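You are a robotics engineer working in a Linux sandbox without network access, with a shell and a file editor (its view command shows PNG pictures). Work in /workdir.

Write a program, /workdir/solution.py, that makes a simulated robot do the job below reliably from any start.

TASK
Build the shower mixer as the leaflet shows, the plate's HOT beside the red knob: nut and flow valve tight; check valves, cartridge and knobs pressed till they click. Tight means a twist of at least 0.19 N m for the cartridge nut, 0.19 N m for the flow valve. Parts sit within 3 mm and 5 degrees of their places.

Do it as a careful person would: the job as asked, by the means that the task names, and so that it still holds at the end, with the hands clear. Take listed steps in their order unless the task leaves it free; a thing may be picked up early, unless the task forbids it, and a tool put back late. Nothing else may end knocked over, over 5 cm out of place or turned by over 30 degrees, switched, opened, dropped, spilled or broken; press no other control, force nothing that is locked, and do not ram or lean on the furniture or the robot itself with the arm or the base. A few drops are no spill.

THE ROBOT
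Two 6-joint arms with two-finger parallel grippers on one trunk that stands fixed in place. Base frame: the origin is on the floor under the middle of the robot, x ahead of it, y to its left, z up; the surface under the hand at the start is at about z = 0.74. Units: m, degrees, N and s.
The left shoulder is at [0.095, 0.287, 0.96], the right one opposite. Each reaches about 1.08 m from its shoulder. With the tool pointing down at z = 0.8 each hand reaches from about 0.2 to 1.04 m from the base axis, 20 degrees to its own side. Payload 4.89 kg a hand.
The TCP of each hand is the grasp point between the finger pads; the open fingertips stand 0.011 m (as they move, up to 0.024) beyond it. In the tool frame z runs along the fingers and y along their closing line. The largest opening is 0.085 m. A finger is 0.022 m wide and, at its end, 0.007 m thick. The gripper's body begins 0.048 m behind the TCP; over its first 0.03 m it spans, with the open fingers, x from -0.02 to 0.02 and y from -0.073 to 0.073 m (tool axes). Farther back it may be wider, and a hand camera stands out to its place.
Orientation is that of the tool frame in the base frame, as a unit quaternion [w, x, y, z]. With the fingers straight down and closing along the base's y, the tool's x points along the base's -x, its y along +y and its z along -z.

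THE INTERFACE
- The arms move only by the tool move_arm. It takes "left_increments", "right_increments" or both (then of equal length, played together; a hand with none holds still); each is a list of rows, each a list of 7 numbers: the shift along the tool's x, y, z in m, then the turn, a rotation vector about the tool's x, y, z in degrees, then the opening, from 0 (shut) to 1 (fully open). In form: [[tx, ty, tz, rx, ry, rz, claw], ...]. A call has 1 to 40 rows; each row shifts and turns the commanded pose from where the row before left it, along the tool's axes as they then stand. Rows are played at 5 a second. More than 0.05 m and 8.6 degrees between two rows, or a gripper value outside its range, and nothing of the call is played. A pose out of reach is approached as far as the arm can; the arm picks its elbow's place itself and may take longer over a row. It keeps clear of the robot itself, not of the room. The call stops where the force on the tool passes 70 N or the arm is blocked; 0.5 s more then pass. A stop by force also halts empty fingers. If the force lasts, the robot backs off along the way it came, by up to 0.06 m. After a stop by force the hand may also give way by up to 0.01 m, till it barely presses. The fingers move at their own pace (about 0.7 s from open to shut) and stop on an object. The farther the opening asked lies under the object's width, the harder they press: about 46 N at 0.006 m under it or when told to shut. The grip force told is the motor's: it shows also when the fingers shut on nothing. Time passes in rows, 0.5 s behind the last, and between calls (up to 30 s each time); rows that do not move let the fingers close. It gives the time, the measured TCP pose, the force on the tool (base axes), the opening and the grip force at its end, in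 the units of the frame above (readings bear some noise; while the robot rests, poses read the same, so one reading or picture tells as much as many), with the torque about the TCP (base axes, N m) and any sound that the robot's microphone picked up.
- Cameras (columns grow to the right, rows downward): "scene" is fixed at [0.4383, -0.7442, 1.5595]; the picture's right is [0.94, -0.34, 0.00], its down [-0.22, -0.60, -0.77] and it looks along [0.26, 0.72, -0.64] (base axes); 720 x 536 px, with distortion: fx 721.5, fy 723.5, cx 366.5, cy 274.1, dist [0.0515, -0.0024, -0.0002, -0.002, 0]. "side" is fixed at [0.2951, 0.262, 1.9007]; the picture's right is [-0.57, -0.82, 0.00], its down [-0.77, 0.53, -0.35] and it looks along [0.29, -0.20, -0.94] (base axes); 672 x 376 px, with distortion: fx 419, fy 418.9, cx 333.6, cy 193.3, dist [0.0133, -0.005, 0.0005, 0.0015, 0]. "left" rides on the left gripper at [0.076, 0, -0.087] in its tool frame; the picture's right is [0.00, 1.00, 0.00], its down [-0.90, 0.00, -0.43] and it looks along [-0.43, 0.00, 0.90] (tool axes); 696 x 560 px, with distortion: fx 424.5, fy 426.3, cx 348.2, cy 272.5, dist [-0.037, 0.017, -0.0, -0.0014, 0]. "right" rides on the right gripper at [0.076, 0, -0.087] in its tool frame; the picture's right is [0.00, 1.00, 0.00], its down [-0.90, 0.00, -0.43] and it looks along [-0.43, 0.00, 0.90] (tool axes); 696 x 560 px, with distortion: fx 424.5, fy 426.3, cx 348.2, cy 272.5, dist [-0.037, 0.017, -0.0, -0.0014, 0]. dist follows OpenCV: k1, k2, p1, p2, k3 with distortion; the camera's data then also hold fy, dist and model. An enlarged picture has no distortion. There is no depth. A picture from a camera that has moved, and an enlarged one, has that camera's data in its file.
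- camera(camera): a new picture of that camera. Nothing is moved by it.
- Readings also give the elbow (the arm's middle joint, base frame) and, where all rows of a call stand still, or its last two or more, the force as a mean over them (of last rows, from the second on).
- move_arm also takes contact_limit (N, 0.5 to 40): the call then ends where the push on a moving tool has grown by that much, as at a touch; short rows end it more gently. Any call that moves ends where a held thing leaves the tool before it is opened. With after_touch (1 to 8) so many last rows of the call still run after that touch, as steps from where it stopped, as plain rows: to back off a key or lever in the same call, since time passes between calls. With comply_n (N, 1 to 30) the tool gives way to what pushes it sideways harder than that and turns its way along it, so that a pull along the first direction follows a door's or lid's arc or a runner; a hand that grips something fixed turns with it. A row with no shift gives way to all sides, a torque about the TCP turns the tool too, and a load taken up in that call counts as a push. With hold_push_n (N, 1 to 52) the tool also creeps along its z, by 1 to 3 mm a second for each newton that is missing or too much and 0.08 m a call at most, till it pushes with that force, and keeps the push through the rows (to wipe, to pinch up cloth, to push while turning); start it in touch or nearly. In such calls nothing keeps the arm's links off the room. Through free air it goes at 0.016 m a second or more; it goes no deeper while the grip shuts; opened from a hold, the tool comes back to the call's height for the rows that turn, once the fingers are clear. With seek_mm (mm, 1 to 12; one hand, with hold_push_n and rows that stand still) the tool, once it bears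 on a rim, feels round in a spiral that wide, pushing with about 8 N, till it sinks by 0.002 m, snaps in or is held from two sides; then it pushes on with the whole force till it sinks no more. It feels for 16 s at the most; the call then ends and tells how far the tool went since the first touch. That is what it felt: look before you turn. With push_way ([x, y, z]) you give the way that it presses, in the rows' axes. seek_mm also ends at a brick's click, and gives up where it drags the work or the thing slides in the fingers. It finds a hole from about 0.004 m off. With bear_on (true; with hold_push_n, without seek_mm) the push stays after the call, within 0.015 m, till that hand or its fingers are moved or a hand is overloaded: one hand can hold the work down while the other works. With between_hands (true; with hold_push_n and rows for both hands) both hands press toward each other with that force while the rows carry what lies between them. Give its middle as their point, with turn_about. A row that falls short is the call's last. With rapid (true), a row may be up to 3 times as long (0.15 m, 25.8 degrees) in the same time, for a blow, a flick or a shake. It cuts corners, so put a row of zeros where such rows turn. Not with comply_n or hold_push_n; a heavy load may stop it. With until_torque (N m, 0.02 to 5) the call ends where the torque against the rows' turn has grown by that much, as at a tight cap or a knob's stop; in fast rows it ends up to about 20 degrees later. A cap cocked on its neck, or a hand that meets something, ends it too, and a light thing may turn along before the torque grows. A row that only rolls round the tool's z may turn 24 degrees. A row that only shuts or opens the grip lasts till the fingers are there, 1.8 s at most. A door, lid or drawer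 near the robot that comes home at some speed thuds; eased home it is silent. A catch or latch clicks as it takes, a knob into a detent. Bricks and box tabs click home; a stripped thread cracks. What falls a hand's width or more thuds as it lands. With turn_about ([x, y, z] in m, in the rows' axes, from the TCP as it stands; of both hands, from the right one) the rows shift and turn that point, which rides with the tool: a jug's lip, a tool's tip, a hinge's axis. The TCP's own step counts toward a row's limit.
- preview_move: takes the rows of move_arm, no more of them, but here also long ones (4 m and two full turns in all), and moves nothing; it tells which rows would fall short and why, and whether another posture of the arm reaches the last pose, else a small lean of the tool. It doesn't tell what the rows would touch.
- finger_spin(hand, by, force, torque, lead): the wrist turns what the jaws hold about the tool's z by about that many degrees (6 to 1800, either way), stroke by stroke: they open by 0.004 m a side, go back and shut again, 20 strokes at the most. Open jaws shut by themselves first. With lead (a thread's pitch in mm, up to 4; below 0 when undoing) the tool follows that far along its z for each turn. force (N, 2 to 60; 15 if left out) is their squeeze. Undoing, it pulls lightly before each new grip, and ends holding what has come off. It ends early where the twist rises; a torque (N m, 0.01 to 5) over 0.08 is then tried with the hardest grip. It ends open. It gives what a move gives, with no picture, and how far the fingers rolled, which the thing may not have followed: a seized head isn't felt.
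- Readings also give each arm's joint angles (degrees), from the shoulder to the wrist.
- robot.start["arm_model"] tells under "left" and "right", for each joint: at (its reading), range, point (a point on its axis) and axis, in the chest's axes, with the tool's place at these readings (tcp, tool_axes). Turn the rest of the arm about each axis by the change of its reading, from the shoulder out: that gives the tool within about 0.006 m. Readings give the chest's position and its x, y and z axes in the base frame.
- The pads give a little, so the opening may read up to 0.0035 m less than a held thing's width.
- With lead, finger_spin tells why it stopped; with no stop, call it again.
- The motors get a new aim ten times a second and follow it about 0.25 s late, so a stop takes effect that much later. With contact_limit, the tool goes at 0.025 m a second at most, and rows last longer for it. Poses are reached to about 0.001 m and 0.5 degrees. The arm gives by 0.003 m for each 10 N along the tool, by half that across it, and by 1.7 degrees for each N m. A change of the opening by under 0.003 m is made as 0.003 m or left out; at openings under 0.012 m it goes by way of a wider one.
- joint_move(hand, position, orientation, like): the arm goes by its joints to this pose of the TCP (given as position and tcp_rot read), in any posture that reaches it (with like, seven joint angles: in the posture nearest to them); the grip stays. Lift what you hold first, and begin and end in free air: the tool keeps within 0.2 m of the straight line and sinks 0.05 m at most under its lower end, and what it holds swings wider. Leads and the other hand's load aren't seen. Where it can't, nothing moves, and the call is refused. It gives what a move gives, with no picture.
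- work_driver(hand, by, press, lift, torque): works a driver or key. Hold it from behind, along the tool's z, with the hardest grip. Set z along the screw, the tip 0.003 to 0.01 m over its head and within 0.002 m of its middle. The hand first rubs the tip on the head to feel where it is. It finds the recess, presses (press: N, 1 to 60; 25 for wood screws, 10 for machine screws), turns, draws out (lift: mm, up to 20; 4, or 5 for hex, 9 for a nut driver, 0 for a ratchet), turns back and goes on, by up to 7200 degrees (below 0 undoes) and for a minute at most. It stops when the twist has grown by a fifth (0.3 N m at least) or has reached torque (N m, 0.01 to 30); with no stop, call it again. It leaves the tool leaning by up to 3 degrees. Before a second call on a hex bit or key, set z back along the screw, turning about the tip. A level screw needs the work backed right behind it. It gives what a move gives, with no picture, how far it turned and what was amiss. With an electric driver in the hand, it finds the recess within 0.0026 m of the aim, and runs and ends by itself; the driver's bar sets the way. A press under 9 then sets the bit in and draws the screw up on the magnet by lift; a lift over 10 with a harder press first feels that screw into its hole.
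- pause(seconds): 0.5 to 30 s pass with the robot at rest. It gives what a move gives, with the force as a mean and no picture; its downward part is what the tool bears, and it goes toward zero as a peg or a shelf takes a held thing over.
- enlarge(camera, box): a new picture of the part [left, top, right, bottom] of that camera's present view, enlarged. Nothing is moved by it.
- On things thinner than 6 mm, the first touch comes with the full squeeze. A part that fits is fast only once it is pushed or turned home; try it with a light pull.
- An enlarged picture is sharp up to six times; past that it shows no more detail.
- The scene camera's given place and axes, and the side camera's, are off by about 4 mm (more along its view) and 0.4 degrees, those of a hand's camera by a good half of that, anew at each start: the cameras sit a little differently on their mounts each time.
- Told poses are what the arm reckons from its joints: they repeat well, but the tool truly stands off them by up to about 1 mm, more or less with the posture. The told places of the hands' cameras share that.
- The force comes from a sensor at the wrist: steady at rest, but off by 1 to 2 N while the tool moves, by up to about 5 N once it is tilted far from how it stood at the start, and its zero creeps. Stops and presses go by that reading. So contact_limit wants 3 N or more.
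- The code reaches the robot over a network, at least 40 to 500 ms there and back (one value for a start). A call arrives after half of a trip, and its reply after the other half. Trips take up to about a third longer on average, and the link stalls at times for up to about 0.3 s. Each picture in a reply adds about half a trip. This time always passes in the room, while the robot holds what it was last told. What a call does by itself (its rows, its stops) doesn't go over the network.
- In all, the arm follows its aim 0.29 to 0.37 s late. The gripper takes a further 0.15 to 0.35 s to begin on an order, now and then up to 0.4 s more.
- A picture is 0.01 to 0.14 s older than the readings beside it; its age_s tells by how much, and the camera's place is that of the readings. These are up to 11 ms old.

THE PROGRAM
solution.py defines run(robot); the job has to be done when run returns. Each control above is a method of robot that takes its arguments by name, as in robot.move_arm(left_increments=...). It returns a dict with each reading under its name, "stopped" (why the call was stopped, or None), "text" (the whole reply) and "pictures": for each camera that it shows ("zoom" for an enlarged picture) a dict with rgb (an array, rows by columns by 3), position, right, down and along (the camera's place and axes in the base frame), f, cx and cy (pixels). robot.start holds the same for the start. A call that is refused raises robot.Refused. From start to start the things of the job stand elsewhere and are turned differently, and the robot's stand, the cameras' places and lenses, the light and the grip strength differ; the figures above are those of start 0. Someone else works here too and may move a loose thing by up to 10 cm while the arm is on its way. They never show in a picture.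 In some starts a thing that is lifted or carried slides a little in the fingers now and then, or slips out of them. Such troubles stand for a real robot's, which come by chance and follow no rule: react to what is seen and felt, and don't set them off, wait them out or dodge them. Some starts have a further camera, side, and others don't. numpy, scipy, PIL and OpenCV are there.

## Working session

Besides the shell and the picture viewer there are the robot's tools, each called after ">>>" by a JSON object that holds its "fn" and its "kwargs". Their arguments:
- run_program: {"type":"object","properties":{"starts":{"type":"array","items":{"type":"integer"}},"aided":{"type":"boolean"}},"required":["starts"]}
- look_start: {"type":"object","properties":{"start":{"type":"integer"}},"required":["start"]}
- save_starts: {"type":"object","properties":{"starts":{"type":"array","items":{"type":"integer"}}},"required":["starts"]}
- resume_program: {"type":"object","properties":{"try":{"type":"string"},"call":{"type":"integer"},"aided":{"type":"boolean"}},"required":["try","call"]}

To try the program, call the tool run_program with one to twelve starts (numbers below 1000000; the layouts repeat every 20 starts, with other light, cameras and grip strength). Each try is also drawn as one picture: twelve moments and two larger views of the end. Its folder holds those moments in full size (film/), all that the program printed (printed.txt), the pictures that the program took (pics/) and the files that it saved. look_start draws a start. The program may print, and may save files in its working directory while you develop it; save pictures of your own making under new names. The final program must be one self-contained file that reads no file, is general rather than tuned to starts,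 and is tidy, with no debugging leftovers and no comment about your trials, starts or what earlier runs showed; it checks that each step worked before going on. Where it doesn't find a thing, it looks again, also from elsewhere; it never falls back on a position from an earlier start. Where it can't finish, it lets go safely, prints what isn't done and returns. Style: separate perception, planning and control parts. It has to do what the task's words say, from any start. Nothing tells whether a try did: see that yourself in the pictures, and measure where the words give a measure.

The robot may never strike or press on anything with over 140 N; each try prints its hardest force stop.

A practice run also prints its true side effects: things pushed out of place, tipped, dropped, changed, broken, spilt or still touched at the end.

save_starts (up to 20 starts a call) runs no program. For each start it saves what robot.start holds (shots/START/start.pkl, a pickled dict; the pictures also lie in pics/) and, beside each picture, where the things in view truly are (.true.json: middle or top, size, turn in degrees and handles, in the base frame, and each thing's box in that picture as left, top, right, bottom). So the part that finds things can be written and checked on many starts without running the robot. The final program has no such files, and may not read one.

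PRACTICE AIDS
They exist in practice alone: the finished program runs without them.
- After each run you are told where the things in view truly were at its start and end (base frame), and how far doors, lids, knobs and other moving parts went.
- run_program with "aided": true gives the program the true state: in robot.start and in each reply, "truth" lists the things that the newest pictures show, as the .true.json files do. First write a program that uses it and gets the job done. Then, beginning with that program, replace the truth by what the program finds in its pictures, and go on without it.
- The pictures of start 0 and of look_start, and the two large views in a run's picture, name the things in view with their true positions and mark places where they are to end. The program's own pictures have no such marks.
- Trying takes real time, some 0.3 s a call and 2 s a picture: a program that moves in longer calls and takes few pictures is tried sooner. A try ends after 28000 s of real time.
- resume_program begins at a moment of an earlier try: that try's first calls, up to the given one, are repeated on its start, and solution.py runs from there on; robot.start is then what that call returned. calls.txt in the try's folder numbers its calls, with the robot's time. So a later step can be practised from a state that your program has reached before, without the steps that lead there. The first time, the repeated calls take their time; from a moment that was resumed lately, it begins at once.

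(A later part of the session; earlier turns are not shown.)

>>> {"fn": "run_program", "kwargs": {"starts": [0,1,2,3,4,5,6,7,8,9,10,11]}}

```text
start 0: the program ran to its end; ended at 27 s after 20 calls; force stops 0; side effects: none; picture: runs/012_start0/film.png
truly, at the start (base frame, m): trim sleeve middle [0.782, 0.252, 0.769], turned -114.0 degrees; trim sleeve middle [0.657, 0.442, 0.769], turned -180.0 degrees; cover plate middle [0.829, -0.212, 0.747], turned -132.0 degrees; red check valve middle [0.591, 0.142, 0.747], turned -107.0 degrees; blue check valve middle [0.651, -0.146, 0.747], turned -56.0 degrees; thermostat cartridge middle [0.496, 0.061, 0.753], turned 178.0 degrees; cartridge nut middle [0.408, 0.338, 0.751], turned 2.0 degrees; flow valve middle [0.642, -0.044, 0.759], turned -140.0 degrees; temperature knob middle [0.762, 0.339, 0.757], turned 78.0 degrees; flow knob middle [0.767, -0.024, 0.757], turned 172.0 degrees
truly, at the end (base frame, m): trim sleeve middle [0.782, 0.252, 0.769], turned -114.0 degrees; trim sleeve middle [0.657, 0.442, 0.769], turned -180.0 degrees; cover plate middle [0.829, -0.212, 0.747], turned -132.0 degrees; red check valve middle [0.591, 0.142, 0.747], turned -107.0 degrees; blue check valve middle [0.651, -0.146, 0.747], turned -56.0 degrees; thermostat cartridge middle [0.496, 0.061, 0.753], turned 178.0 degrees; cartridge nut middle [0.408, 0.338, 0.751], turned 2.0 degrees; flow valve middle [0.642, -0.044, 0.759], turned -140.0 degrees; temperature knob middle [0.762, 0.339, 0.757], turned 78.0 degrees; flow knob middle [0.767, -0.024, 0.757], turned 172.0 degrees
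go left t=1.4 real=1.6 p=[ 712.3  419.8 1087.5] F=[-0.1, -0.2, -0.2] T=[0.03, -0.03, 0.02] w=85.3 g=0.0 stop=None []
still left t=2.5 real=0.9 p=[ 712.3  419.9 1087.1] F=[-0.3, 0.2, 0.0] T=[-0.02, -0.04, 0.02] w=85.3 g=0.2 stop=None []
go left t=4.6 real=1.8 p=[ 561.   420.2 1069.5] F=[1.6, 0.6, -0.3] T=[-0.04, 0.23, -0.03] w=85.3 g=0.1 stop=None []
still left t=5.6 real=1.0 p=[ 561.2  420.2 1069.5] F=[1.5, 0.9, -0.4] T=[-0.08, 0.22, -0.02] w=85.3 g=0.0 stop=None []
go left t=8.1 real=2.1 p=[ 399.7  620.2 1080.1] F=[0.3, -0.4, -0.1] T=[0.07, 0.06, 0.01] w=85.3 g=0.0 stop=None []
go right t=10.8 real=2.5 p=[ 712.2   18.8 1088. ] F=[-0.4, 0.2, 0.7] T=[-0.03, -0.05, 0.0] w=85.3 g=0.2 stop=None []
still right t=12.8 real=2.5 p=[ 712.6   19.5 1087. ] F=[-0.2, 0.0, 0.6] T=[0.0, -0.03, 0.01] w=85.3 g=0.1 stop=None []
go right t=14.9 real=2.2 p=[ 561.3   19.9 1069.1] F=[-0.2, 0.4, 1.5] T=[-0.03, -0.14, 0.02] w=85.3 g=0.1 stop=None []
still right t=16.0 real=1.1 p=[ 561.5   19.9 1069. ] F=[-0.3, 0.2, 1.3] T=[-0.01, -0.14, 0.01] w=85.3 g=0.1 stop=None []
go right t=19.2 real=2.8 p=[ 560.9 -380.2 1068. ] F=[-0.4, 1.9, 1.2] T=[-0.24, -0.14, 0.11] w=85.3 g=0.1 stop=None []
still right t=20.3 real=1.2 p=[ 561.  -379.7 1068. ] F=[-0.9, 1.1, 1.3] T=[-0.12, -0.2, 0.06] w=85.3 g=0.1 stop=None []
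go right t=22.3 real=1.7 p=[ 712.3 -379.8 1087. ] F=[-0.5, -0.1, 0.3] T=[0.02, -0.08, 0.01] w=85.3 g=0.1 stop=None []
still right t=23.4 real=1.4 p=[ 712.  -379.8 1087. ] F=[-0.5, -0.4, 0.3] T=[0.06, -0.07, 0.0] w=85.3 g=0.0 stop=None []
go right t=26.4 real=2.9 p=[ 400.5 -619.7 1078.8] F=[0.1, 0.2, 0.1] T=[-0.03, 0.01, 0.0] w=85.3 g=0.1 stop=None []

start 1: the program ran to its end; ended at 26 s after 20 calls; force stops 0; side effects: none; picture: runs/012_start1/film.png
truly, at the start (base frame, m): trim sleeve middle [0.69, -0.075, 0.769], turned -68.0 degrees; trim sleeve middle [0.548, -0.004, 0.769], turned 117.0 degrees; cover plate middle [0.961, -0.541, 0.747], turned 7.0 degrees; red check valve middle [0.796, 0.094, 0.747], turned 108.0 degrees; blue check valve middle [0.655, -0.219, 0.747], turned 120.0 degrees; thermostat cartridge middle [0.924, -0.244, 0.753], turned -72.0 degrees; cartridge nut middle [0.733, 0.096, 0.751], turned -135.0 degrees; flow valve middle [0.824, -0.366, 0.759], turned 97.0 degrees; temperature knob middle [0.903, -0.026, 0.757], turned 139.0 degrees; flow knob middle [0.622, -0.305, 0.757], turned -118.0 degrees
truly, at the end (base frame, m): trim sleeve middle [0.69, -0.075, 0.769], turned -68.0 degrees; trim sleeve middle [0.548, -0.004, 0.769], turned 117.0 degrees; cover plate middle [0.961, -0.541, 0.747], turned 7.0 degrees; red check valve middle [0.796, 0.094, 0.747], turned 108.0 degrees; blue check valve middle [0.655, -0.219, 0.747], turned 120.0 degrees; thermostat cartridge middle [0.924, -0.244, 0.753], turned -72.0 degrees; cartridge nut middle [0.733, 0.096, 0.751], turned -135.0 degrees; flow valve middle [0.824, -0.366, 0.759], turned 97.0 degrees; temperature knob middle [0.903, -0.026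, 0.757], turned 139.0 degrees; flow knob middle [0.622, -0.305, 0.757], turned -118.0 degrees
go left t=2.5 real=2.4 p=[ 713.4  419.6 1087.7] F=[-0.4, -0.6, 0.4] T=[0.09, -0.07, -0.01] w=85.1 g=0.1 stop=None []
still left t=3.4 real=0.9 p=[ 713.3  419.2 1087.4] F=[-0.1, -0.6, -0.1] T=[0.09, -0.01, 0.0] w=85.1 g=0.1 stop=None []
go left t=5.2 real=1.6 p=[ 560.9  420.  1068.8] F=[0.2, -1.2, 0.4] T=[0.17, 0.01, -0.12] w=85.1 g=0.0 stop=None []
still left t=6.0 real=1.1 p=[ 560.6  419.8 1068.6] F=[0.3, -0.7, 0.1] T=[0.13, 0.06, -0.1] w=85.1 g=0.2 stop=None []
go left t=8.1 real=1.7 p=[ 398.9  619.1 1079.6] F=[0.2, -0.5, 0.3] T=[0.09, 0.05, 0.01] w=85.1 g=0.0 stop=None []
go right t=11.5 real=2.9 p=[ 713.2   18.8 1088.2] F=[0.3, 0.0, 0.3] T=[-0.04, 0.02, -0.01] w=85.1 g=0.1 stop=None []
still right t=13.3 real=1.7 p=[ 712.8   19.6 1087.1] F=[0.1, -0.1, 0.1] T=[-0.02, -0.01, 0.0] w=85.1 g=0.0 stop=None []
go right t=14.9 real=1.6 p=[ 561.7   19.1 1068.9] F=[0.6, -1.3, -0.1] T=[0.12, 0.06, -0.01] w=85.1 g=0.0 stop=None []
still right t=15.8 real=0.8 p=[ 562.    19.1 1068.8] F=[0.9, -1.1, -0.5] T=[0.1, 0.14, -0.01] w=85.1 g=0.0 stop=None []
go right t=19.3 real=2.8 p=[ 562.6 -378.4 1069.3] F=[0.5, -0.4, -0.7] T=[0.02, 0.1, 0.03] w=85.1 g=0.1 stop=None []
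still right t=21.1 real=1.6 p=[ 562.7 -379.8 1069.2] F=[0.6, -0.3, -0.4] T=[0.0, 0.07, 0.05] w=85.1 g=0.1 stop=None []
go right t=22.7 real=1.4 p=[ 711.9 -378.4 1087.8] F=[0.1, 0.0, -0.1] T=[-0.03, 0.03, 0.01] w=85.1 g=0.2 stop=None []
still right t=23.6 real=0.8 p=[ 712.3 -378.4 1087.8] F=[0.2, -0.2, 0.2] T=[-0.01, 0.05, 0.01] w=85.1 g=0.0 stop=None []
go right t=26.4 real=2.3 p=[ 399.3 -619.8 1080.3] F=[0.5, 0.2, 0.3] T=[-0.06, 0.09, 0.0] w=85.1 g=0.0 stop=None []

start 2: the program ran to its end; ended at 34 s after 20 calls; force stops 0; side effects: none; picture: runs/012_start2/film.png
truly, at the start (base frame, m): trim sleeve middle [0.568, 0.17, 0.769], turned 94.0 degrees; trim sleeve middle [0.574, 0.325, 0.769], turned 153.0 degrees; cover plate middle [0.951, -0.243, 0.747], turned 23.0 degrees; red check valve middle [0.642, 0.062, 0.747], turned 127.0 degrees; blue check valve middle [0.72, -0.231, 0.747], turned -37.0 degrees; thermostat cartridge middle [0.868, -0.034, 0.753], turned -105.0 degrees; cartridge nut middle [0.651, 0.256, 0.751], turned -90.0 degrees; flow valve middle [0.783, -0.101, 0.758], turned 58.0 degrees; temperature knob middle [0.779, 0.261, 0.757], turned 153.0 degrees; flow knob middle [0.644, -0.061, 0.757], turned -62.0 degrees
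truly, at the end (base frame, m): trim sleeve middle [0.568, 0.17, 0.769], turned 94.0 degrees; trim sleeve middle [0.574, 0.325, 0.769], turned 153.0 degrees; cover plate middle [0.951, -0.243, 0.747], turned 23.0 degrees; red check valve middle [0.642, 0.062, 0.747], turned 127.0 degrees; blue check valve middle [0.72, -0.231, 0.747], turned -37.0 degrees; thermostat cartridge middle [0.868, -0.034, 0.753], turned -105.0 degrees; cartridge nut middle [0.651, 0.256, 0.751], turned -90.0 degrees; flow valve middle [0.783, -0.101, 0.758], turned 58.0 degrees; temperature knob middle [0.779, 0.261, 0.757], turned 153.0 degrees; flow knob middle [0.644, -0.061, 0.757], turned -62.0 degrees
go left t=1.9 real=2.6 p=[ 712.7  420.4 1087.5] F=[0.3, -0.1, 0.0] T=[0.01, 0.03, 0.01] w=85.3 g=0.1 stop=None []
still left t=3.3 real=1.3 p=[ 712.2  420.2 1087.3] F=[0.4, -0.4, -0.3] T=[0.06, 0.05, 0.0] w=85.3 g=0.1 stop=None []
go left t=6.0 real=2.0 p=[ 561.2  420.3 1069.6] F=[1.6, 0.2, -0.7] T=[-0.04, 0.21, 0.06] w=85.3 g=0.1 stop=None []
still left t=7.4 real=1.5 p=[ 561.4  420.1 1069.4] F=[1.4, 0.1, -0.3] T=[-0.03, 0.15, 0.05] w=85.3 g=0.1 stop=None []
go left t=10.6 real=2.3 p=[ 399.3  619.6 1079.7] F=[0.6, -0.3, -0.2] T=[0.05, 0.09, 0.02] w=85.3 g=0.1 stop=None []
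go right t=13.9 real=2.8 p=[ 712.7   19.5 1088. ] F=[-0.4, -0.1, 0.3] T=[0.02, -0.05, 0.0] w=85.3 g=0.1 stop=None []
still right t=16.2 real=2.6 p=[ 712.6   20.3 1087.1] F=[-0.4, 0.0, 0.1] T=[0.0, -0.05, -0.02] w=85.3 g=0.1 stop=None []
go right t=18.9 real=1.8 p=[ 560.3   18.9 1069.3] F=[-1.4, 1.0, 1.2] T=[-0.11, -0.25, 0.07] w=85.3 g=0.1 stop=None []
still right t=20.2 real=1.3 p=[ 560.7   18.8 1069. ] F=[-0.9, 1.0, 1.0] T=[-0.12, -0.19, 0.07] w=85.3 g=0.0 stop=None []
go right t=24.1 real=2.7 p=[ 562.8 -379.7 1069.4] F=[-1.1, 1.0, 1.3] T=[-0.1, -0.23, 0.06] w=85.3 g=0.1 stop=None []
still right t=25.6 real=1.4 p=[ 563.  -379.3 1069.4] F=[-1.4, 1.2, 1.4] T=[-0.13, -0.28, 0.07] w=85.3 g=0.0 stop=None []
go right t=28.3 real=1.9 p=[ 712.4 -380.5 1087.7] F=[-0.5, 0.0, -0.1] T=[0.0, -0.08, 0.0] w=85.3 g=0.1 stop=None []
still right t=29.6 real=1.1 p=[ 712.4 -380.5 1087.6] F=[-0.6, 0.2, -0.2] T=[-0.03, -0.09, 0.0] w=85.3 g=0.1 stop=None []
go right t=33.4 real=2.9 p=[ 399.2 -619.2 1078.9] F=[-0.5, 0.0, 0.3] T=[0.0, -0.06, 0.02] w=85.3 g=0.0 stop=None []

start 3: the program ran to its end; ended at 30 s after 20 calls; force stops 0; side effects: none; picture: runs/012_start3/film.png
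truly, at the start (base frame, m): trim sleeve middle [0.554, 0.167, 0.769], turned 95.0 degrees; trim sleeve middle [0.751, 0.246, 0.769], turned -142.0 degrees; cover plate middle [0.802, -0.368, 0.747], turned 59.0 degrees; red check valve middle [0.486, 0.042, 0.747], turned -134.0 degrees; blue check valve middle [0.5, -0.117, 0.747], turned -74.0 degrees; thermostat cartridge middle [0.776, 0.006, 0.753], turned 98.0 degrees; cartridge nut middle [0.539, 0.245, 0.751], turned 174.0 degrees; flow valve middle [0.717, -0.149, 0.759], turned -13.0 degrees; temperature knob middle [0.637, 0.225, 0.757], turned -3.0 degrees; flow knob middle [0.646, -0.26, 0.757], turned 121.0 degrees
truly, at the end (base frame, m): trim sleeve middle [0.554, 0.167, 0.769], turned 95.0 degrees; trim sleeve middle [0.751, 0.246, 0.769], turned -142.0 degrees; cover plate middle [0.802, -0.368, 0.747], turned 59.0 degrees; red check valve middle [0.486, 0.042, 0.747], turned -134.0 degrees; blue check valve middle [0.5, -0.117, 0.747], turned -74.0 degrees; thermostat cartridge middle [0.776, 0.006, 0.753], turned 98.0 degrees; cartridge nut middle [0.539, 0.245, 0.751], turned 174.0 degrees; flow valve middle [0.717, -0.149, 0.759], turned -13.0 degrees; temperature knob middle [0.637, 0.225, 0.757], turned -3.0 degrees; flow knob middle [0.646, -0.26, 0.757], turned 121.0 degrees
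go left t=1.5 real=1.6 p=[ 713.   420.3 1087.5] F=[-0.2, -0.2, -0.5] T=[0.04, -0.06, 0.0] w=85.3 g=0.1 stop=None []
still left t=2.8 real=1.1 p=[ 712.9  420.  1087.3] F=[-0.4, -0.1, -0.2] T=[0.02, -0.07, 0.01] w=85.3 g=0.1 stop=None []
go left t=5.3 real=2.0 p=[ 561.1  420.5 1068.8] F=[0.1, 0.8, 0.8] T=[-0.07, -0.04, 0.04] w=85.3 g=0.0 stop=None []
still left t=6.6 real=1.4 p=[ 561.   420.  1068.6] F=[0.5, 1.1, 0.8] T=[-0.12, 0.0, 0.06] w=85.3 g=0.1 stop=None []
go left t=9.5 real=2.1 p=[ 399.7  620.5 1079.5] F=[-0.5, -0.6, 0.0] T=[0.07, -0.1, -0.01] w=85.3 g=0.1 stop=None []
go right t=12.2 real=2.3 p=[ 711.3   20.2 1087.1] F=[0.1, -0.6, 0.1] T=[0.11, 0.01, -0.01] w=85.3 g=0.1 stop=None []
still right t=13.5 real=1.4 p=[ 711.7   19.7 1087. ] F=[-0.1, 0.1, 0.3] T=[-0.01, -0.02, 0.0] w=85.3 g=0.1 stop=None []
go right t=16.3 real=2.3 p=[ 561.8   20.3 1069.3] F=[-0.3, 0.4, -0.5] T=[-0.02, -0.04, 0.02] w=85.3 g=0.1 stop=None []
still right t=17.6 real=1.1 p=[ 562.    20.2 1069.1] F=[-0.3, 0.7, -0.2] T=[-0.07, -0.06, 0.04] w=85.3 g=0.0 stop=None []
go right t=21.3 real=2.7 p=[ 560.7 -380.8 1069.3] F=[-0.8, 0.9, 0.0] T=[-0.1, -0.11, 0.05] w=85.3 g=0.2 stop=None []
still right t=22.6 real=1.0 p=[ 560.8 -380.4 1069.3] F=[-0.7, 0.8, -0.4] T=[-0.08, -0.07, 0.04] w=85.3 g=0.0 stop=None []
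go right t=25.1 real=1.9 p=[ 712.5 -379.9 1087.8] F=[0.0, 0.0, -0.1] T=[0.0, 0.0, 0.0] w=85.3 g=0.1 stop=None []
still right t=26.4 real=1.1 p=[ 712.4 -379.9 1087.9] F=[-0.5, 0.1, -0.1] T=[0.0, -0.08, 0.0] w=85.3 g=0.1 stop=None []
go right t=30.0 real=2.7 p=[ 401.  -619.8 1078.4] F=[0.1, 0.1, 0.4] T=[0.0, 0.02, -0.01] w=85.3 g=0.1 stop=None []

start 4: the program ran to its end; ended at 29 s after 20 calls; force stops 0; side effects: none; picture: runs/012_start4/film.png
truly, at the start (base frame, m): trim sleeve middle [0.956, 0.345, 0.769], turned 150.0 degrees; trim sleeve middle [0.649, 0.213, 0.769], turned 178.0 degrees; cover plate middle [0.897, -0.375, 0.747], turned -160.0 degrees; red check valve middle [0.631, 0.059, 0.747], turned 53.0 degrees; blue check valve middle [0.574, -0.149, 0.747], turned 16.0 degrees; thermostat cartridge middle [0.628, -0.081, 0.753], turned 109.0 degrees; cartridge nut middle [0.643, 0.312, 0.751], turned -43.0 degrees; flow valve middle [0.839, -0.177, 0.773], turned -94.0 degrees; temperature knob middle [0.923, 0.258, 0.757], turned 2.0 degrees; flow knob middle [0.718, -0.246, 0.757], turned -147.0 degrees
truly, at the end (base frame, m): trim sleeve middle [0.956, 0.345, 0.769], turned 150.0 degrees; trim sleeve middle [0.649, 0.213, 0.769], turned 178.0 degrees; cover plate middle [0.897, -0.375, 0.747], turned -160.0 degrees; red check valve middle [0.631, 0.059, 0.747], turned 53.0 degrees; blue check valve middle [0.574, -0.149, 0.747], turned 16.0 degrees; thermostat cartridge middle [0.628, -0.081, 0.753], turned 109.0 degrees; cartridge nut middle [0.643, 0.312, 0.751], turned -43.0 degrees; flow valve middle [0.839, -0.177, 0.773], turned -94.0 degrees; temperature knob middle [0.923, 0.258, 0.757],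 turned 2.0 degrees; flow knob middle [0.718, -0.246, 0.757], turned -147.0 degrees
go left t=2.2 real=2.0 p=[ 712.4  420.3 1087.3] F=[-0.3, 0.0, -0.1] T=[0.01, -0.05, 0.0] w=85.2 g=0.1 stop=None []
still left t=3.3 real=0.9 p=[ 712.3  420.  1087. ] F=[-0.1, 0.3, 0.0] T=[-0.05, -0.03, 0.0] w=85.2 g=0.1 stop=None []
go left t=5.5 real=2.4 p=[ 560.8  420.4 1069.8] F=[0.8, 1.5, -0.9] T=[-0.15, 0.18, 0.11] w=85.2 g=0.0 stop=None []
still left t=6.6 real=1.7 p=[ 561.2  420.3 1069.6] F=[0.9, 1.4, -1.1] T=[-0.14, 0.19, 0.1] w=85.2 g=0.0 stop=None []
go left t=9.2 real=2.0 p=[ 399.3  619.6 1079.8] F=[0.2, -0.1, 0.2] T=[0.04, 0.02, -0.01] w=85.2 g=0.0 stop=None []
go right t=12.3 real=3.8 p=[ 712.4   19.5 1087.9] F=[0.2, -0.6, -0.3] T=[0.05, 0.01, -0.02] w=85.2 g=0.0 stop=None []
still right t=14.3 real=2.4 p=[ 711.7   20.4 1088. ] F=[0.3, -0.6, -0.4] T=[0.08, 0.04, -0.03] w=85.2 g=0.1 stop=None []
go right t=16.6 real=1.9 p=[ 561.6   19.9 1068.6] F=[0.8, -1.3, -0.2] T=[0.14, 0.1, -0.08] w=85.2 g=0.0 stop=None []
still right t=17.8 real=1.0 p=[ 561.7   19.9 1068.4] F=[0.7, -1.4, -0.3] T=[0.14, 0.09, -0.09] w=85.2 g=0.1 stop=None []
go right t=20.9 real=2.5 p=[ 560.3 -380.  1068.8] F=[0.3, -0.7, 0.0] T=[0.04, 0.05, -0.04] w=85.2 g=0.1 stop=None []
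still right t=22.0 real=1.1 p=[ 560.4 -379.3 1068.8] F=[0.4, -0.7, -0.3] T=[0.04, 0.06, -0.05] w=85.2 g=0.0 stop=None []
go right t=24.3 real=1.7 p=[ 712.8 -380.5 1087.9] F=[0.7, -0.1, -0.4] T=[0.0, 0.06, -0.01] w=85.2 g=0.0 stop=None []
still right t=25.4 real=1.4 p=[ 712.9 -380.6 1088.1] F=[0.8, -0.3, -0.5] T=[0.03, 0.08, 0.0] w=85.2 g=0.1 stop=None []
go right t=28.5 real=2.3 p=[ 399.7 -619.6 1079.8] F=[0.4, 0.0, 0.0] T=[-0.02, 0.07, -0.01] w=85.2 g=0.0 stop=None []

start 5: the program ran to its end; ended at 21 s after 20 calls; force stops 0; side effects: none; picture: runs/012_start5/film.png
truly, at the start (base frame, m): trim sleeve middle [0.648, 0.47, 0.769], turned -112.0 degrees; trim sleeve middle [0.434, 0.162, 0.769], turned 66.0 degrees; cover plate middle [0.771, -0.292, 0.747], turned 106.0 degrees; red check valve middle [0.532, 0.182, 0.747], turned -57.0 degrees; blue check valve middle [0.573, -0.164, 0.747], turned 166.0 degrees; thermostat cartridge middle [0.744, 0.033, 0.753], turned 81.0 degrees; cartridge nut middle [0.536, 0.309, 0.751], turned -178.0 degrees; flow valve middle [0.716, -0.138, 0.759], turned -173.0 degrees; temperature knob middle [0.657, 0.253, 0.757], turned -180.0 degrees; flow knob middle [0.548, -0.252, 0.757], turned -98.0 degrees
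truly, at the end (base frame, m): trim sleeve middle [0.648, 0.47, 0.769], turned -112.0 degrees; trim sleeve middle [0.434, 0.162, 0.769], turned 66.0 degrees; cover plate middle [0.771, -0.292, 0.747], turned 106.0 degrees; red check valve middle [0.532, 0.182, 0.747], turned -57.0 degrees; blue check valve middle [0.573, -0.164, 0.747], turned 166.0 degrees; thermostat cartridge middle [0.744, 0.033, 0.753], turned 81.0 degrees; cartridge nut middle [0.536, 0.309, 0.751], turned -178.0 degrees; flow valve middle [0.716, -0.138, 0.759], turned -173.0 degrees; temperature knob middle [0.657, 0.253, 0.757], turned -180.0 degrees; flow knob middle [0.548, -0.252, 0.757], turned -98.0 degrees
go left t=1.3 real=1.4 p=[ 712.5  419.9 1087.3] F=[-0.1, 0.7, 0.0] T=[-0.1, -0.04, -0.01] w=85.3 g=0.1 stop=None []
still left t=2.2 real=0.8 p=[ 712.5  420.1 1087.1] F=[-0.5, 0.4, -0.2] T=[-0.07, -0.08, 0.0] w=85.3 g=0.0 stop=None []
go left t=3.9 real=1.6 p=[ 561.6  419.8 1069.3] F=[0.1, 0.4, -0.9] T=[-0.08, 0.11, 0.02] w=85.3 g=0.0 stop=None []
still left t=4.8 real=1.1 p=[ 561.6  419.6 1069.3] F=[0.5, 0.3, -1.1] T=[-0.07, 0.16, 0.02] w=85.3 g=0.1 stop=None []
go left t=6.8 real=2.1 p=[ 399.2  620.7 1079.7] F=[-0.2, -0.5, 0.0] T=[0.1, -0.02, 0.02] w=85.3 g=0.0 stop=None []
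go right t=8.7 real=1.9 p=[ 712.1   20.2 1086.9] F=[0.3, 0.1, 0.5] T=[-0.02, 0.03, -0.01] w=85.3 g=0.0 stop=None []
still right t=9.6 real=1.2 p=[ 712.2   19.9 1087.3] F=[-0.3, -0.5, 0.7] T=[0.06, -0.05, -0.01] w=85.3 g=0.0 stop=None []
go right t=11.2 real=1.9 p=[ 561.4   19.5 1068.8] F=[0.2, -0.3, -0.2] T=[0.04, 0.08, -0.05] w=85.3 g=0.0 stop=None []
still right t=12.1 real=0.9 p=[ 561.3   19.3 1068.8] F=[0.3, -0.5, -0.3] T=[0.05, 0.1, -0.07] w=85.3 g=0.2 stop=None []
go right t=14.8 real=2.6 p=[ 559.9 -380.  1069.4] F=[-0.1, -0.6, 0.5] T=[0.07, -0.01, -0.06] w=85.3 g=0.2 stop=None []
still right t=15.7 real=0.9 p=[ 560.1 -379.5 1069.4] F=[0.1, -0.8, 0.4] T=[0.1, 0.03, -0.09] w=85.3 g=0.0 stop=None []
go right t=17.3 real=1.4 p=[ 713.1 -380.4 1087.7] F=[-0.3, -0.9, -0.6] T=[0.13, -0.04, 0.0] w=85.3 g=0.0 stop=None []
still right t=18.2 real=1.3 p=[ 712.8 -380.3 1087.9] F=[-0.2, -0.8, -0.3] T=[0.11, -0.03, 0.0] w=85.3 g=0.2 stop=None []
go right t=21.1 real=2.5 p=[ 400.3 -620.1 1078.4] F=[0.1, 0.1, 0.4] T=[0.0, 0.02, -0.01] w=85.3 g=0.1 stop=None []

start 6: the program ran to its end; ended at 27 s after 20 calls; force stops 0; side effects: none; picture: runs/012_start6/film.png
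truly, at the start (base frame, m): trim sleeve middle [0.621, 0.431, 0.769], turned 10.0 degrees; trim sleeve middle [0.49, 0.598, 0.769], turned -108.0 degrees; cover plate middle [0.897, -0.095, 0.747], turned -109.0 degrees; red check valve middle [0.61, 0.283, 0.747], turned -91.0 degrees; blue check valve middle [0.667, 0.01, 0.747], turned -109.0 degrees; thermostat cartridge middle [0.574, 0.065, 0.753], turned -21.0 degrees; cartridge nut middle [0.51, 0.428, 0.751], turned -57.0 degrees; flow valve middle [0.736, 0.065, 0.759], turned 86.0 degrees; temperature knob middle [0.705, 0.401, 0.757], turned 53.0 degrees; flow knob middle [0.716, -0.104, 0.757], turned -102.0 degrees
truly, at the end (base frame, m): trim sleeve middle [0.621, 0.431, 0.769], turned 10.0 degrees; trim sleeve middle [0.49, 0.598, 0.769], turned -108.0 degrees; cover plate middle [0.897, -0.095, 0.747], turned -109.0 degrees; red check valve middle [0.61, 0.283, 0.747], turned -91.0 degrees; blue check valve middle [0.667, 0.01, 0.747], turned -109.0 degrees; thermostat cartridge middle [0.574, 0.065, 0.753], turned -21.0 degrees; cartridge nut middle [0.51, 0.428, 0.751], turned -57.0 degrees; flow valve middle [0.736, 0.065, 0.759], turned 86.0 degrees; temperature knob middle [0.705, 0.401, 0.757], turned 53.0 degrees; flow knob middle [0.716, -0.104, 0.757], turned -102.0 degrees
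go left t=1.8 real=2.1 p=[ 712.3  420.4 1087.4] F=[-0.5, 0.6, -0.5] T=[-0.11, -0.08, 0.01] w=85.1 g=0.0 stop=None []
still left t=2.9 real=1.2 p=[ 712.3  420.3 1087.5] F=[-0.2, 0.6, -0.3] T=[-0.1, -0.03, 0.02] w=85.1 g=0.1 stop=None []
go left t=5.0 real=1.9 p=[ 561.6  419.8 1069.6] F=[0.1, -0.3, -0.2] T=[0.03, 0.05, 0.01] w=85.1 g=0.1 stop=None []
still left t=6.1 real=1.7 p=[ 561.5  420.  1069.5] F=[0.3, -0.3, -0.3] T=[0.03, 0.06, 0.01] w=85.1 g=0.1 stop=None []
go left t=8.7 real=2.5 p=[ 398.7  619.2 1079.9] F=[0.3, 0.0, 0.3] T=[0.0, 0.05, 0.02] w=85.1 g=0.0 stop=None []
go right t=10.6 real=1.7 p=[ 712.9   20.  1087. ] F=[-0.3, 0.4, -0.5] T=[-0.07, -0.06, 0.0] w=85.1 g=0.1 stop=None []
still right t=11.7 real=1.3 p=[ 712.7   19.8 1087. ] F=[-0.4, 0.1, -0.6] T=[-0.04, -0.07, 0.01] w=85.1 g=0.1 stop=None []
go right t=13.8 real=1.7 p=[ 561.8   20.  1068. ] F=[-0.9, 2.0, -2.1] T=[-0.29, -0.01, 0.16] w=85.1 g=0.0 stop=None []
still right t=14.9 real=0.9 p=[ 561.2   20.1 1068.5] F=[-0.5, 2.2, -2.3] T=[-0.31, 0.06, 0.16] w=85.1 g=0.0 stop=None []
go right t=18.9 real=3.3 p=[ 562.5 -380.3 1069.8] F=[-1.3, 2.1, -2.2] T=[-0.31, -0.04, 0.15] w=85.1 g=0.0 stop=None []
still right t=20.9 real=1.9 p=[ 561.9 -381.  1069.8] F=[-1.1, 1.9, -1.5] T=[-0.29, -0.08, 0.15] w=85.1 g=0.2 stop=None []
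go right t=23.1 real=1.7 p=[ 712.6 -379.6 1088.2] F=[-0.9, 0.3, -0.5] T=[-0.06, -0.13, 0.0] w=85.1 g=0.1 stop=None []
still right t=24.2 real=1.1 p=[ 712.4 -380.  1088.2] F=[-0.6, -0.2, -0.5] T=[0.0, -0.08, 0.0] w=85.1 g=0.1 stop=None []
go right t=27.4 real=2.7 p=[ 398.8 -618.  1079.7] F=[0.7, 0.0, -0.3] T=[-0.01, 0.11, 0.0] w=85.1 g=0.0 stop=None []

start 7: the program ran to its end; ended at 26 s after 20 calls; force stops 0; side effects: none; picture: runs/012_start7/film.png
truly, at the start (base frame, m): trim sleeve middle [0.909, 0.189, 0.769], turned 162.0 degrees; trim sleeve middle [0.655, 0.432, 0.769], turned -28.0 degrees; cover plate middle [0.975, -0.229, 0.747], turned 97.0 degrees; red check valve middle [0.663, 0.216, 0.747], turned 48.0 degrees; blue check valve middle [0.637, 0.07, 0.747], turned -33.0 degrees; thermostat cartridge middle [0.89, 0.039, 0.753], turned -125.0 degrees; cartridge nut middle [0.543, 0.19, 0.751], turned 135.0 degrees; flow valve middle [0.839, -0.077, 0.759], turned -121.0 degrees; temperature knob middle [0.825, 0.365, 0.757], turned 152.0 degrees; flow knob middle [0.827, -0.22, 0.757], turned -79.0 degrees
truly, at the end (base frame, m): trim sleeve middle [0.909, 0.189, 0.769], turned 162.0 degrees; trim sleeve middle [0.655, 0.432, 0.769], turned -28.0 degrees; cover plate middle [0.975, -0.229, 0.747], turned 97.0 degrees; red check valve middle [0.663, 0.216, 0.747], turned 48.0 degrees; blue check valve middle [0.637, 0.07, 0.747], turned -33.0 degrees; thermostat cartridge middle [0.89, 0.039, 0.753], turned -125.0 degrees; cartridge nut middle [0.543, 0.19, 0.751], turned 135.0 degrees; flow valve middle [0.839, -0.077, 0.759], turned -121.0 degrees; temperature knob middle [0.825, 0.365, 0.757], turned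 152.0 degrees; flow knob middle [0.827, -0.22, 0.757], turned -79.0 degrees
go left t=1.6 real=2.1 p=[ 712.2  419.8 1087.2] F=[1.0, -0.2, -0.2] T=[0.02, 0.14, -0.01] w=85.3 g=0.1 stop=None []
still left t=2.6 real=1.4 p=[ 712.1  419.8 1087.2] F=[0.5, -0.2, 0.0] T=[0.01, 0.08, -0.01] w=85.3 g=0.1 stop=None []
go left t=4.7 real=1.8 p=[ 561.4  420.6 1069.2] F=[-0.2, 0.9, -0.3] T=[-0.06, 0.06, 0.1] w=85.3 g=0.1 stop=None []
still left t=5.7 real=1.3 p=[ 561.5  420.6 1069.1] F=[-0.3, 0.6, -0.5] T=[-0.03, 0.04, 0.09] w=85.3 g=0.2 stop=None []
go left t=8.1 real=2.0 p=[ 399.3  619.3 1080.2] F=[0.9, -0.5, -0.1] T=[0.08, 0.14, 0.01] w=85.3 g=0.1 stop=None []
go right t=10.9 real=3.1 p=[ 712.6   19.2 1088.2] F=[1.4, 0.4, 0.3] T=[-0.05, 0.2, 0.0] w=85.3 g=0.0 stop=None []
still right t=12.9 real=2.1 p=[ 712.7   19.9 1087.2] F=[0.7, 0.0, 0.7] T=[0.0, 0.09, 0.01] w=85.3 g=0.0 stop=None []
go right t=14.9 real=1.8 p=[ 560.2   19.5 1069.7] F=[0.9, 0.3, -0.2] T=[-0.01, 0.12, 0.03] w=85.3 g=0.1 stop=None []
still right t=16.1 real=1.0 p=[ 560.7   19.3 1069.5] F=[0.9, 0.0, -0.4] T=[0.02, 0.13, 0.01] w=85.3 g=0.0 stop=None []
go right t=19.1 real=2.6 p=[ 561.6 -380.3 1069.5] F=[0.8, 0.1, -1.0] T=[-0.02, 0.16, -0.02] w=85.3 g=0.0 stop=None []
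still right t=20.2 real=1.1 p=[ 561.7 -380.1 1069.6] F=[0.2, 0.1, -0.8] T=[0.0, 0.07, -0.01] w=85.3 g=0.2 stop=None []
go right t=22.2 real=2.0 p=[ 711.9 -380.1 1087.8] F=[0.7, 0.5, 1.2] T=[-0.09, 0.06, 0.0] w=85.3 g=0.1 stop=None []
still right t=23.3 real=1.3 p=[ 712.8 -380.1 1087.7] F=[1.0, 0.2, 1.4] T=[-0.04, 0.12, 0.0] w=85.3 g=0.1 stop=None []
go right t=26.3 real=2.4 p=[ 399.5 -619.6 1079.3] F=[1.0, 0.3, 1.4] T=[-0.04, 0.16, 0.0] w=85.3 g=0.0 stop=None []

start 8: the program ran to its end; ended at 28 s after 20 calls; force stops 0; side effects: none; picture: runs/012_start8/film.png
truly, at the start (base frame, m): trim sleeve middle [0.843, 0.308, 0.769], turned 32.0 degrees; trim sleeve middle [0.525, 0.254, 0.769], turned -167.0 degrees; cover plate middle [0.63, -0.451, 0.747], turned -82.0 degrees; red check valve middle [0.59, -0.049, 0.747], turned -112.0 degrees; blue check valve middle [0.54, -0.027, 0.747], turned 178.0 degrees; thermostat cartridge middle [0.483, 0.171, 0.753], turned -23.0 degrees; cartridge nut middle [0.575, 0.111, 0.751], turned 122.0 degrees; flow valve middle [0.674, -0.158, 0.759], turned 52.0 degrees; temperature knob middle [0.834, 0.151, 0.757], turned -39.0 degrees; flow knob middle [0.537, -0.17, 0.757], turned -129.0 degrees
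truly, at the end (base frame, m): trim sleeve middle [0.843, 0.308, 0.769], turned 32.0 degrees; trim sleeve middle [0.525, 0.254, 0.769], turned -167.0 degrees; cover plate middle [0.63, -0.451, 0.747], turned -82.0 degrees; red check valve middle [0.59, -0.049, 0.747], turned -112.0 degrees; blue check valve middle [0.54, -0.027, 0.747], turned 178.0 degrees; thermostat cartridge middle [0.483, 0.171, 0.753], turned -23.0 degrees; cartridge nut middle [0.575, 0.111, 0.751], turned 122.0 degrees; flow valve middle [0.674, -0.158, 0.759], turned 52.0 degrees; temperature knob middle [0.834, 0.151, 0.757], turned -39.0 degrees; flow knob middle [0.537, -0.17, 0.757], turned -129.0 degrees
go left t=2.1 real=2.0 p=[ 711.5  420.3 1087.3] F=[0.1, -0.7, 0.1] T=[0.1, 0.0, -0.01] w=85.3 g=0.0 stop=None []
still left t=3.2 real=1.0 p=[ 711.8  420.4 1087.1] F=[-0.5, -0.7, -0.5] T=[0.09, -0.08, 0.0] w=85.3 g=0.0 stop=None []
go left t=5.5 real=1.7 p=[ 561.5  419.4 1069.5] F=[0.6, -0.1, -0.5] T=[0.06, 0.13, -0.05] w=85.3 g=0.0 stop=None []
still left t=6.6 real=1.3 p=[ 561.5  419.2 1069.5] F=[0.4, 0.0, -0.4] T=[0.04, 0.09, -0.04] w=85.3 g=0.0 stop=None []
go left t=9.3 real=3.3 p=[ 400.4  620.3 1078.7] F=[0.0, 0.4, -0.4] T=[-0.05, 0.0, 0.0] w=85.3 g=0.1 stop=None []
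go right t=11.7 real=3.0 p=[ 712.4   19.7 1087.1] F=[0.5, 0.4, -0.2] T=[-0.03, 0.06, 0.01] w=85.3 g=0.1 stop=None []
still right t=12.9 real=1.8 p=[ 712.4   19.6 1087.1] F=[0.3, 0.4, -0.1] T=[-0.05, 0.04, 0.0] w=85.3 g=0.0 stop=None []
go right t=15.1 real=1.7 p=[ 561.1   19.3 1068.7] F=[1.9, 2.2, 0.8] T=[-0.3, 0.18, 0.13] w=85.3 g=0.0 stop=None []
still right t=16.2 real=1.0 p=[ 561.1   19.4 1068.8] F=[1.7, 2.0, 0.8] T=[-0.27, 0.14, 0.11] w=85.3 g=0.0 stop=None []
go right t=19.6 real=3.3 p=[ 562.4 -380.4 1067.9] F=[1.6, 2.3, 0.7] T=[-0.31, 0.16, 0.14] w=85.3 g=0.0 stop=None []
still right t=20.9 real=2.0 p=[ 562.5 -380.  1067.9] F=[1.4, 2.3, 0.8] T=[-0.32, 0.11, 0.14] w=85.3 g=0.0 stop=None []
go right t=23.2 real=2.6 p=[ 712.3 -379.9 1087.9] F=[0.2, -0.2, 0.3] T=[-0.01, 0.01, 0.0] w=85.3 g=0.1 stop=None []
still right t=24.3 real=1.6 p=[ 712.4 -380.1 1087.9] F=[0.1, 0.0, -0.3] T=[-0.02, 0.0, 0.0] w=85.3 g=0.0 stop=None []
go right t=27.6 real=2.9 p=[ 398.9 -619.5 1079.3] F=[0.5, -0.2, -0.1] T=[0.02, 0.07, 0.0] w=85.3 g=0.1 stop=None []

start 9: the program ran to its end; ended at 26 s after 20 calls; force stops 0; side effects: none; picture: runs/012_start9/film.png
truly, at the start (base frame, m): trim sleeve middle [0.535, 0.332, 0.769], turned -66.0 degrees; trim sleeve middle [0.531, 0.145, 0.769], turned -86.0 degrees; cover plate middle [0.767, -0.344, 0.747], turned -173.0 degrees; red check valve middle [0.619, 0.033, 0.747], turned -115.0 degrees; blue check valve middle [0.633, -0.04, 0.747], turned 163.0 degrees; thermostat cartridge middle [0.74, 0.19, 0.753], turned -102.0 degrees; cartridge nut middle [0.594, 0.252, 0.751], turned -30.0 degrees; flow valve middle [0.804, -0.104, 0.759], turned -104.0 degrees; temperature knob middle [0.81, 0.261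, 0.757], turned -176.0 degrees; flow knob middle [0.814, -0.213, 0.757], turned -84.0 degrees
truly, at the end (base frame, m): trim sleeve middle [0.535, 0.332, 0.769], turned -66.0 degrees; trim sleeve middle [0.531, 0.145, 0.769], turned -86.0 degrees; cover plate middle [0.767, -0.344, 0.747], turned -173.0 degrees; red check valve middle [0.619, 0.033, 0.747], turned -115.0 degrees; blue check valve middle [0.633, -0.04, 0.747], turned 163.0 degrees; thermostat cartridge middle [0.74, 0.19, 0.753], turned -102.0 degrees; cartridge nut middle [0.594, 0.252, 0.751], turned -30.0 degrees; flow valve middle [0.804, -0.104, 0.759], turned -104.0 degrees; temperature knob middle [0.81, 0.261, 0.757], turned -176.0 degrees; flow knob middle [0.814, -0.213, 0.757], turned -84.0 degrees
go left t=2.2 real=2.0 p=[ 712.   421.  1087.9] F=[-0.2, 0.0, 0.5] T=[-0.01, -0.04, -0.02] w=85.3 g=0.1 stop=None []
still left t=4.0 real=1.5 p=[ 712.4  419.9 1087.1] F=[-0.3, 0.5, 0.3] T=[-0.07, -0.03, 0.01] w=85.3 g=0.0 stop=None []
go left t=5.8 real=1.5 p=[ 560.8  419.9 1068.9] F=[0.5, 0.3, 0.3] T=[-0.03, 0.08, 0.01] w=85.3 g=0.2 stop=None []
still left t=6.7 real=1.2 p=[ 560.9  420.1 1068.7] F=[0.6, -0.2, 0.2] T=[0.04, 0.08, -0.03] w=85.3 g=0.1 stop=None []
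go left t=9.0 real=3.2 p=[ 400.4  620.7 1080.2] F=[0.6, -0.1, -0.1] T=[0.02, 0.07, 0.01] w=85.3 g=0.1 stop=None []
go right t=10.7 real=1.5 p=[ 711.6   19.8 1087.3] F=[-0.6, 0.5, 0.4] T=[-0.05, -0.09, -0.01] w=85.3 g=0.0 stop=None []
still right t=11.6 real=0.9 p=[ 711.9   19.5 1087. ] F=[-0.3, 0.0, 0.2] T=[0.02, -0.04, -0.01] w=85.3 g=0.0 stop=None []
go right t=13.4 real=1.6 p=[ 561.7   19.5 1069.2] F=[0.2, 0.4, -0.7] T=[-0.04, 0.1, -0.01] w=85.3 g=0.0 stop=None []
still right t=14.4 real=1.2 p=[ 561.7   19.3 1068.7] F=[0.1, 0.2, -0.2] T=[-0.02, 0.08, -0.02] w=85.3 g=0.1 stop=None []
go right t=18.0 real=3.1 p=[ 560.5 -379.  1068.5] F=[0.9, -0.3, -0.3] T=[0.05, 0.19, -0.05] w=85.3 g=0.1 stop=None []
still right t=19.8 real=1.9 p=[ 560.3 -380.2 1068.4] F=[0.8, -0.5, -0.5] T=[0.07, 0.18, -0.07] w=85.3 g=0.1 stop=None []
go right t=21.6 real=2.3 p=[ 712.8 -380.  1087.8] F=[-0.8, -0.4, -0.5] T=[0.06, -0.12, -0.02] w=85.3 g=0.0 stop=None []
still right t=22.5 real=1.3 p=[ 712.6 -379.9 1087.6] F=[-0.7, -0.1, -0.3] T=[0.03, -0.09, 0.0] w=85.3 g=0.1 stop=None []
go right t=25.4 real=3.9 p=[ 401.  -621.  1078.3] F=[-0.4, -0.8, -0.8] T=[0.12, -0.05, 0.0] w=85.3 g=0.0 stop=None []

start 10: the program ran to its end; ended at 25 s after 20 calls; force stops 0; side effects: none; picture: runs/012_start10/film.png
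truly, at the start (base frame, m): trim sleeve middle [0.724, 0.203, 0.769], turned 26.0 degrees; trim sleeve middle [0.832, 0.38, 0.769], turned 54.0 degrees; cover plate middle [0.952, -0.238, 0.747], turned 115.0 degrees; red check valve middle [0.591, 0.098, 0.747], turned -71.0 degrees; blue check valve middle [0.62, -0.161, 0.747], turned 146.0 degrees; thermostat cartridge middle [0.856, 0.079, 0.753], turned 117.0 degrees; cartridge nut middle [0.683, 0.316, 0.751], turned 69.0 degrees; flow valve middle [0.775, -0.143, 0.759], turned 70.0 degrees; temperature knob middle [0.769, 0.284, 0.757], turned -103.0 degrees; flow knob middle [0.758, -0.216, 0.757], turned -99.0 degrees
truly, at the end (base frame, m): trim sleeve middle [0.724, 0.203, 0.769], turned 26.0 degrees; trim sleeve middle [0.832, 0.38, 0.769], turned 54.0 degrees; cover plate middle [0.952, -0.238, 0.747], turned 115.0 degrees; red check valve middle [0.591, 0.098, 0.747], turned -71.0 degrees; blue check valve middle [0.62, -0.161, 0.747], turned 146.0 degrees; thermostat cartridge middle [0.856, 0.079, 0.753], turned 117.0 degrees; cartridge nut middle [0.683, 0.316, 0.751], turned 69.0 degrees; flow valve middle [0.775, -0.143, 0.759], turned 70.0 degrees; temperature knob middle [0.769, 0.284, 0.757], turned -103.0 degrees; flow knob middle [0.758, -0.216, 0.757], turned -99.0 degrees
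go left t=1.6 real=1.4 p=[ 712.1  419.8 1087.9] F=[-0.2, 0.1, 0.0] T=[-0.03, -0.04, -0.01] w=85.0 g=0.1 stop=None []
still left t=2.5 real=0.9 p=[ 712.5  419.9 1087. ] F=[-0.1, 0.2, -0.1] T=[-0.04, -0.01, 0.0] w=85.0 g=0.1 stop=None []
go left t=4.4 real=1.5 p=[ 560.7  419.9 1069.9] F=[1.2, 0.5, -1.2] T=[-0.07, 0.27, 0.02] w=85.0 g=0.1 stop=None []
still left t=5.3 real=0.9 p=[ 560.8  420.1 1069.9] F=[1.2, 0.8, -1.5] T=[-0.09, 0.27, 0.03] w=85.0 g=0.0 stop=None []
go left t=7.5 real=2.0 p=[ 400.1  619.5 1080.2] F=[0.2, 0.0, 0.0] T=[0.02, 0.03, -0.01] w=85.0 g=0.0 stop=None []
go right t=9.5 real=1.9 p=[ 711.8   20.6 1087.4] F=[0.2, 0.4, -0.5] T=[-0.08, 0.02, -0.01] w=85.0 g=0.0 stop=None []
still right t=10.5 real=0.9 p=[ 711.9   19.7 1086.8] F=[-0.1, -0.2, -0.7] T=[0.01, -0.01, 0.0] w=85.0 g=0.0 stop=None []
go right t=12.3 real=1.5 p=[ 561.5   20.5 1069.3] F=[0.6, -1.4, -0.4] T=[0.19, 0.12, -0.07] w=85.0 g=0.1 stop=None []
still right t=13.3 real=0.9 p=[ 561.8   20.4 1069. ] F=[0.9, -1.4, -0.6] T=[0.2, 0.17, -0.08] w=85.0 g=0.0 stop=None []
go right t=16.9 real=3.1 p=[ 561.2 -379.5 1069.1] F=[0.4, -1.5, -1.2] T=[0.19, 0.15, -0.09] w=85.0 g=0.1 stop=None []
still right t=18.8 real=1.9 p=[ 561.2 -380.5 1069.2] F=[0.4, -1.3, -0.9] T=[0.16, 0.14, -0.08] w=85.0 g=0.1 stop=None []
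go right t=20.6 real=1.4 p=[ 713.5 -379.  1086.9] F=[0.2, -0.4, -0.9] T=[0.06, 0.03, 0.01] w=85.0 g=0.2 stop=None []
still right t=21.6 real=0.8 p=[ 713.  -379.  1087.1] F=[-0.1, -0.5, -0.4] T=[0.07, 0.0, 0.01] w=85.0 g=0.0 stop=None []
go right t=24.5 real=2.3 p=[ 400.5 -621.5 1079.4] F=[0.0, 0.2, -0.3] T=[-0.03, 0.01, 0.0] w=85.0 g=0.3 stop=None []

start 11: the program ran to its end; ended at 24 s after 20 calls; force stops 0; side effects: none; picture: runs/012_start11/film.png
truly, at the start (base frame, m): trim sleeve middle [0.718, 0.251, 0.769], turned 41.0 degrees; trim sleeve middle [0.655, 0.395, 0.769], turned 20.0 degrees; cover plate middle [0.824, -0.321, 0.747], turned 92.0 degrees; red check valve middle [0.513, 0.033, 0.747], turned 8.0 degrees; blue check valve middle [0.711, -0.229, 0.747], turned 83.0 degrees; thermostat cartridge middle [0.593, 0.098, 0.753], turned -58.0 degrees; cartridge nut middle [0.574, 0.333, 0.751], turned -169.0 degrees; flow valve middle [0.628, -0.093, 0.759], turned 65.0 degrees; temperature knob middle [0.783, 0.158, 0.757], turned -78.0 degrees; flow knob middle [0.67, -0.31, 0.757], turned 4.0 degrees
truly, at the end (base frame, m): trim sleeve middle [0.718, 0.251, 0.769], turned 41.0 degrees; trim sleeve middle [0.655, 0.395, 0.769], turned 20.0 degrees; cover plate middle [0.824, -0.321, 0.747], turned 92.0 degrees; red check valve middle [0.513, 0.033, 0.747], turned 8.0 degrees; blue check valve middle [0.711, -0.229, 0.747], turned 83.0 degrees; thermostat cartridge middle [0.593, 0.098, 0.753], turned -58.0 degrees; cartridge nut middle [0.574, 0.333, 0.751], turned -169.0 degrees; flow valve middle [0.628, -0.093, 0.759], turned 65.0 degrees; temperature knob middle [0.783, 0.158, 0.757], turned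 -78.0 degrees; flow knob middle [0.67, -0.31, 0.757], turned 4.0 degrees
go left t=1.6 real=1.5 p=[ 712.2  420.2 1087.8] F=[-0.9, -1.3, 0.3] T=[0.17, -0.16, 0.02] w=85.3 g=0.0 stop=None []
still left t=2.6 real=1.1 p=[ 712.   420.1 1087.6] F=[-0.3, -1.0, 0.1] T=[0.14, -0.05, 0.0] w=85.3 g=0.0 stop=None []
go left t=4.4 real=1.8 p=[ 561.5  420.  1068.5] F=[-1.5, -1.0, -0.9] T=[0.17, -0.11, -0.07] w=85.3 g=0.2 stop=None []
still left t=5.5 real=0.9 p=[ 561.5  419.8 1068.3] F=[-1.2, -1.2, -1.4] T=[0.18, -0.07, -0.08] w=85.3 g=0.1 stop=None []
go left t=7.7 real=2.0 p=[ 399.5  620.4 1080.2] F=[-1.6, -0.4, -0.1] T=[0.08, -0.23, 0.01] w=85.3 g=0.0 stop=None []
go right t=9.9 real=2.0 p=[ 712.2   20.9 1086.6] F=[-0.5, -0.1, 0.2] T=[0.02, -0.12, 0.01] w=85.3 g=0.0 stop=None []
still right t=10.9 real=1.3 p=[ 712.2   20.9 1087.1] F=[-0.6, 0.0, 0.2] T=[-0.02, -0.09, 0.01] w=85.3 g=0.1 stop=None []
go right t=12.9 real=2.5 p=[ 561.7   19.5 1068.7] F=[-0.6, -0.4, 0.3] T=[0.06, -0.11, -0.05] w=85.3 g=0.1 stop=None []
still right t=13.9 real=1.5 p=[ 562.    19.4 1068.5] F=[-0.5, -0.7, 0.4] T=[0.08, -0.12, -0.07] w=85.3 g=0.0 stop=None []
go right t=16.9 real=2.7 p=[ 560.9 -380.9 1069.1] F=[-0.1, -0.3, -0.4] T=[0.06, 0.01, -0.05] w=85.3 g=0.1 stop=None []
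still right t=17.9 real=1.3 p=[ 561.1 -380.5 1069.1] F=[0.1, 0.0, -0.1] T=[0.03, 0.01, -0.02] w=85.3 g=0.0 stop=None []
go right t=19.8 real=2.3 p=[ 711.8 -379.6 1087.3] F=[-1.0, -0.7, 0.4] T=[0.1, -0.17, -0.01] w=85.3 g=0.0 stop=None []
still right t=20.8 real=1.4 p=[ 712.3 -380.  1087.4] F=[0.4, -0.5, 0.2] T=[0.05, 0.04, 0.01] w=85.3 g=0.1 stop=None []
go right t=23.7 real=3.1 p=[ 400.1 -620.2 1079.2] F=[0.0, -0.1, 0.5] T=[0.02, -0.01, 0.01] w=85.3 g=0.1 stop=None []
```

```bash
ls /workdir/runs
```

```text
002_start0
003_start0
004_start0
005_start0
006_start0
007_start0
008_start0
009_start0
010_start0
011_start0
012_start0
012_start1
012_start10
012_start11
012_start2
012_start3
012_start4
012_start5
012_start6
012_start7
012_start8
012_start9
```

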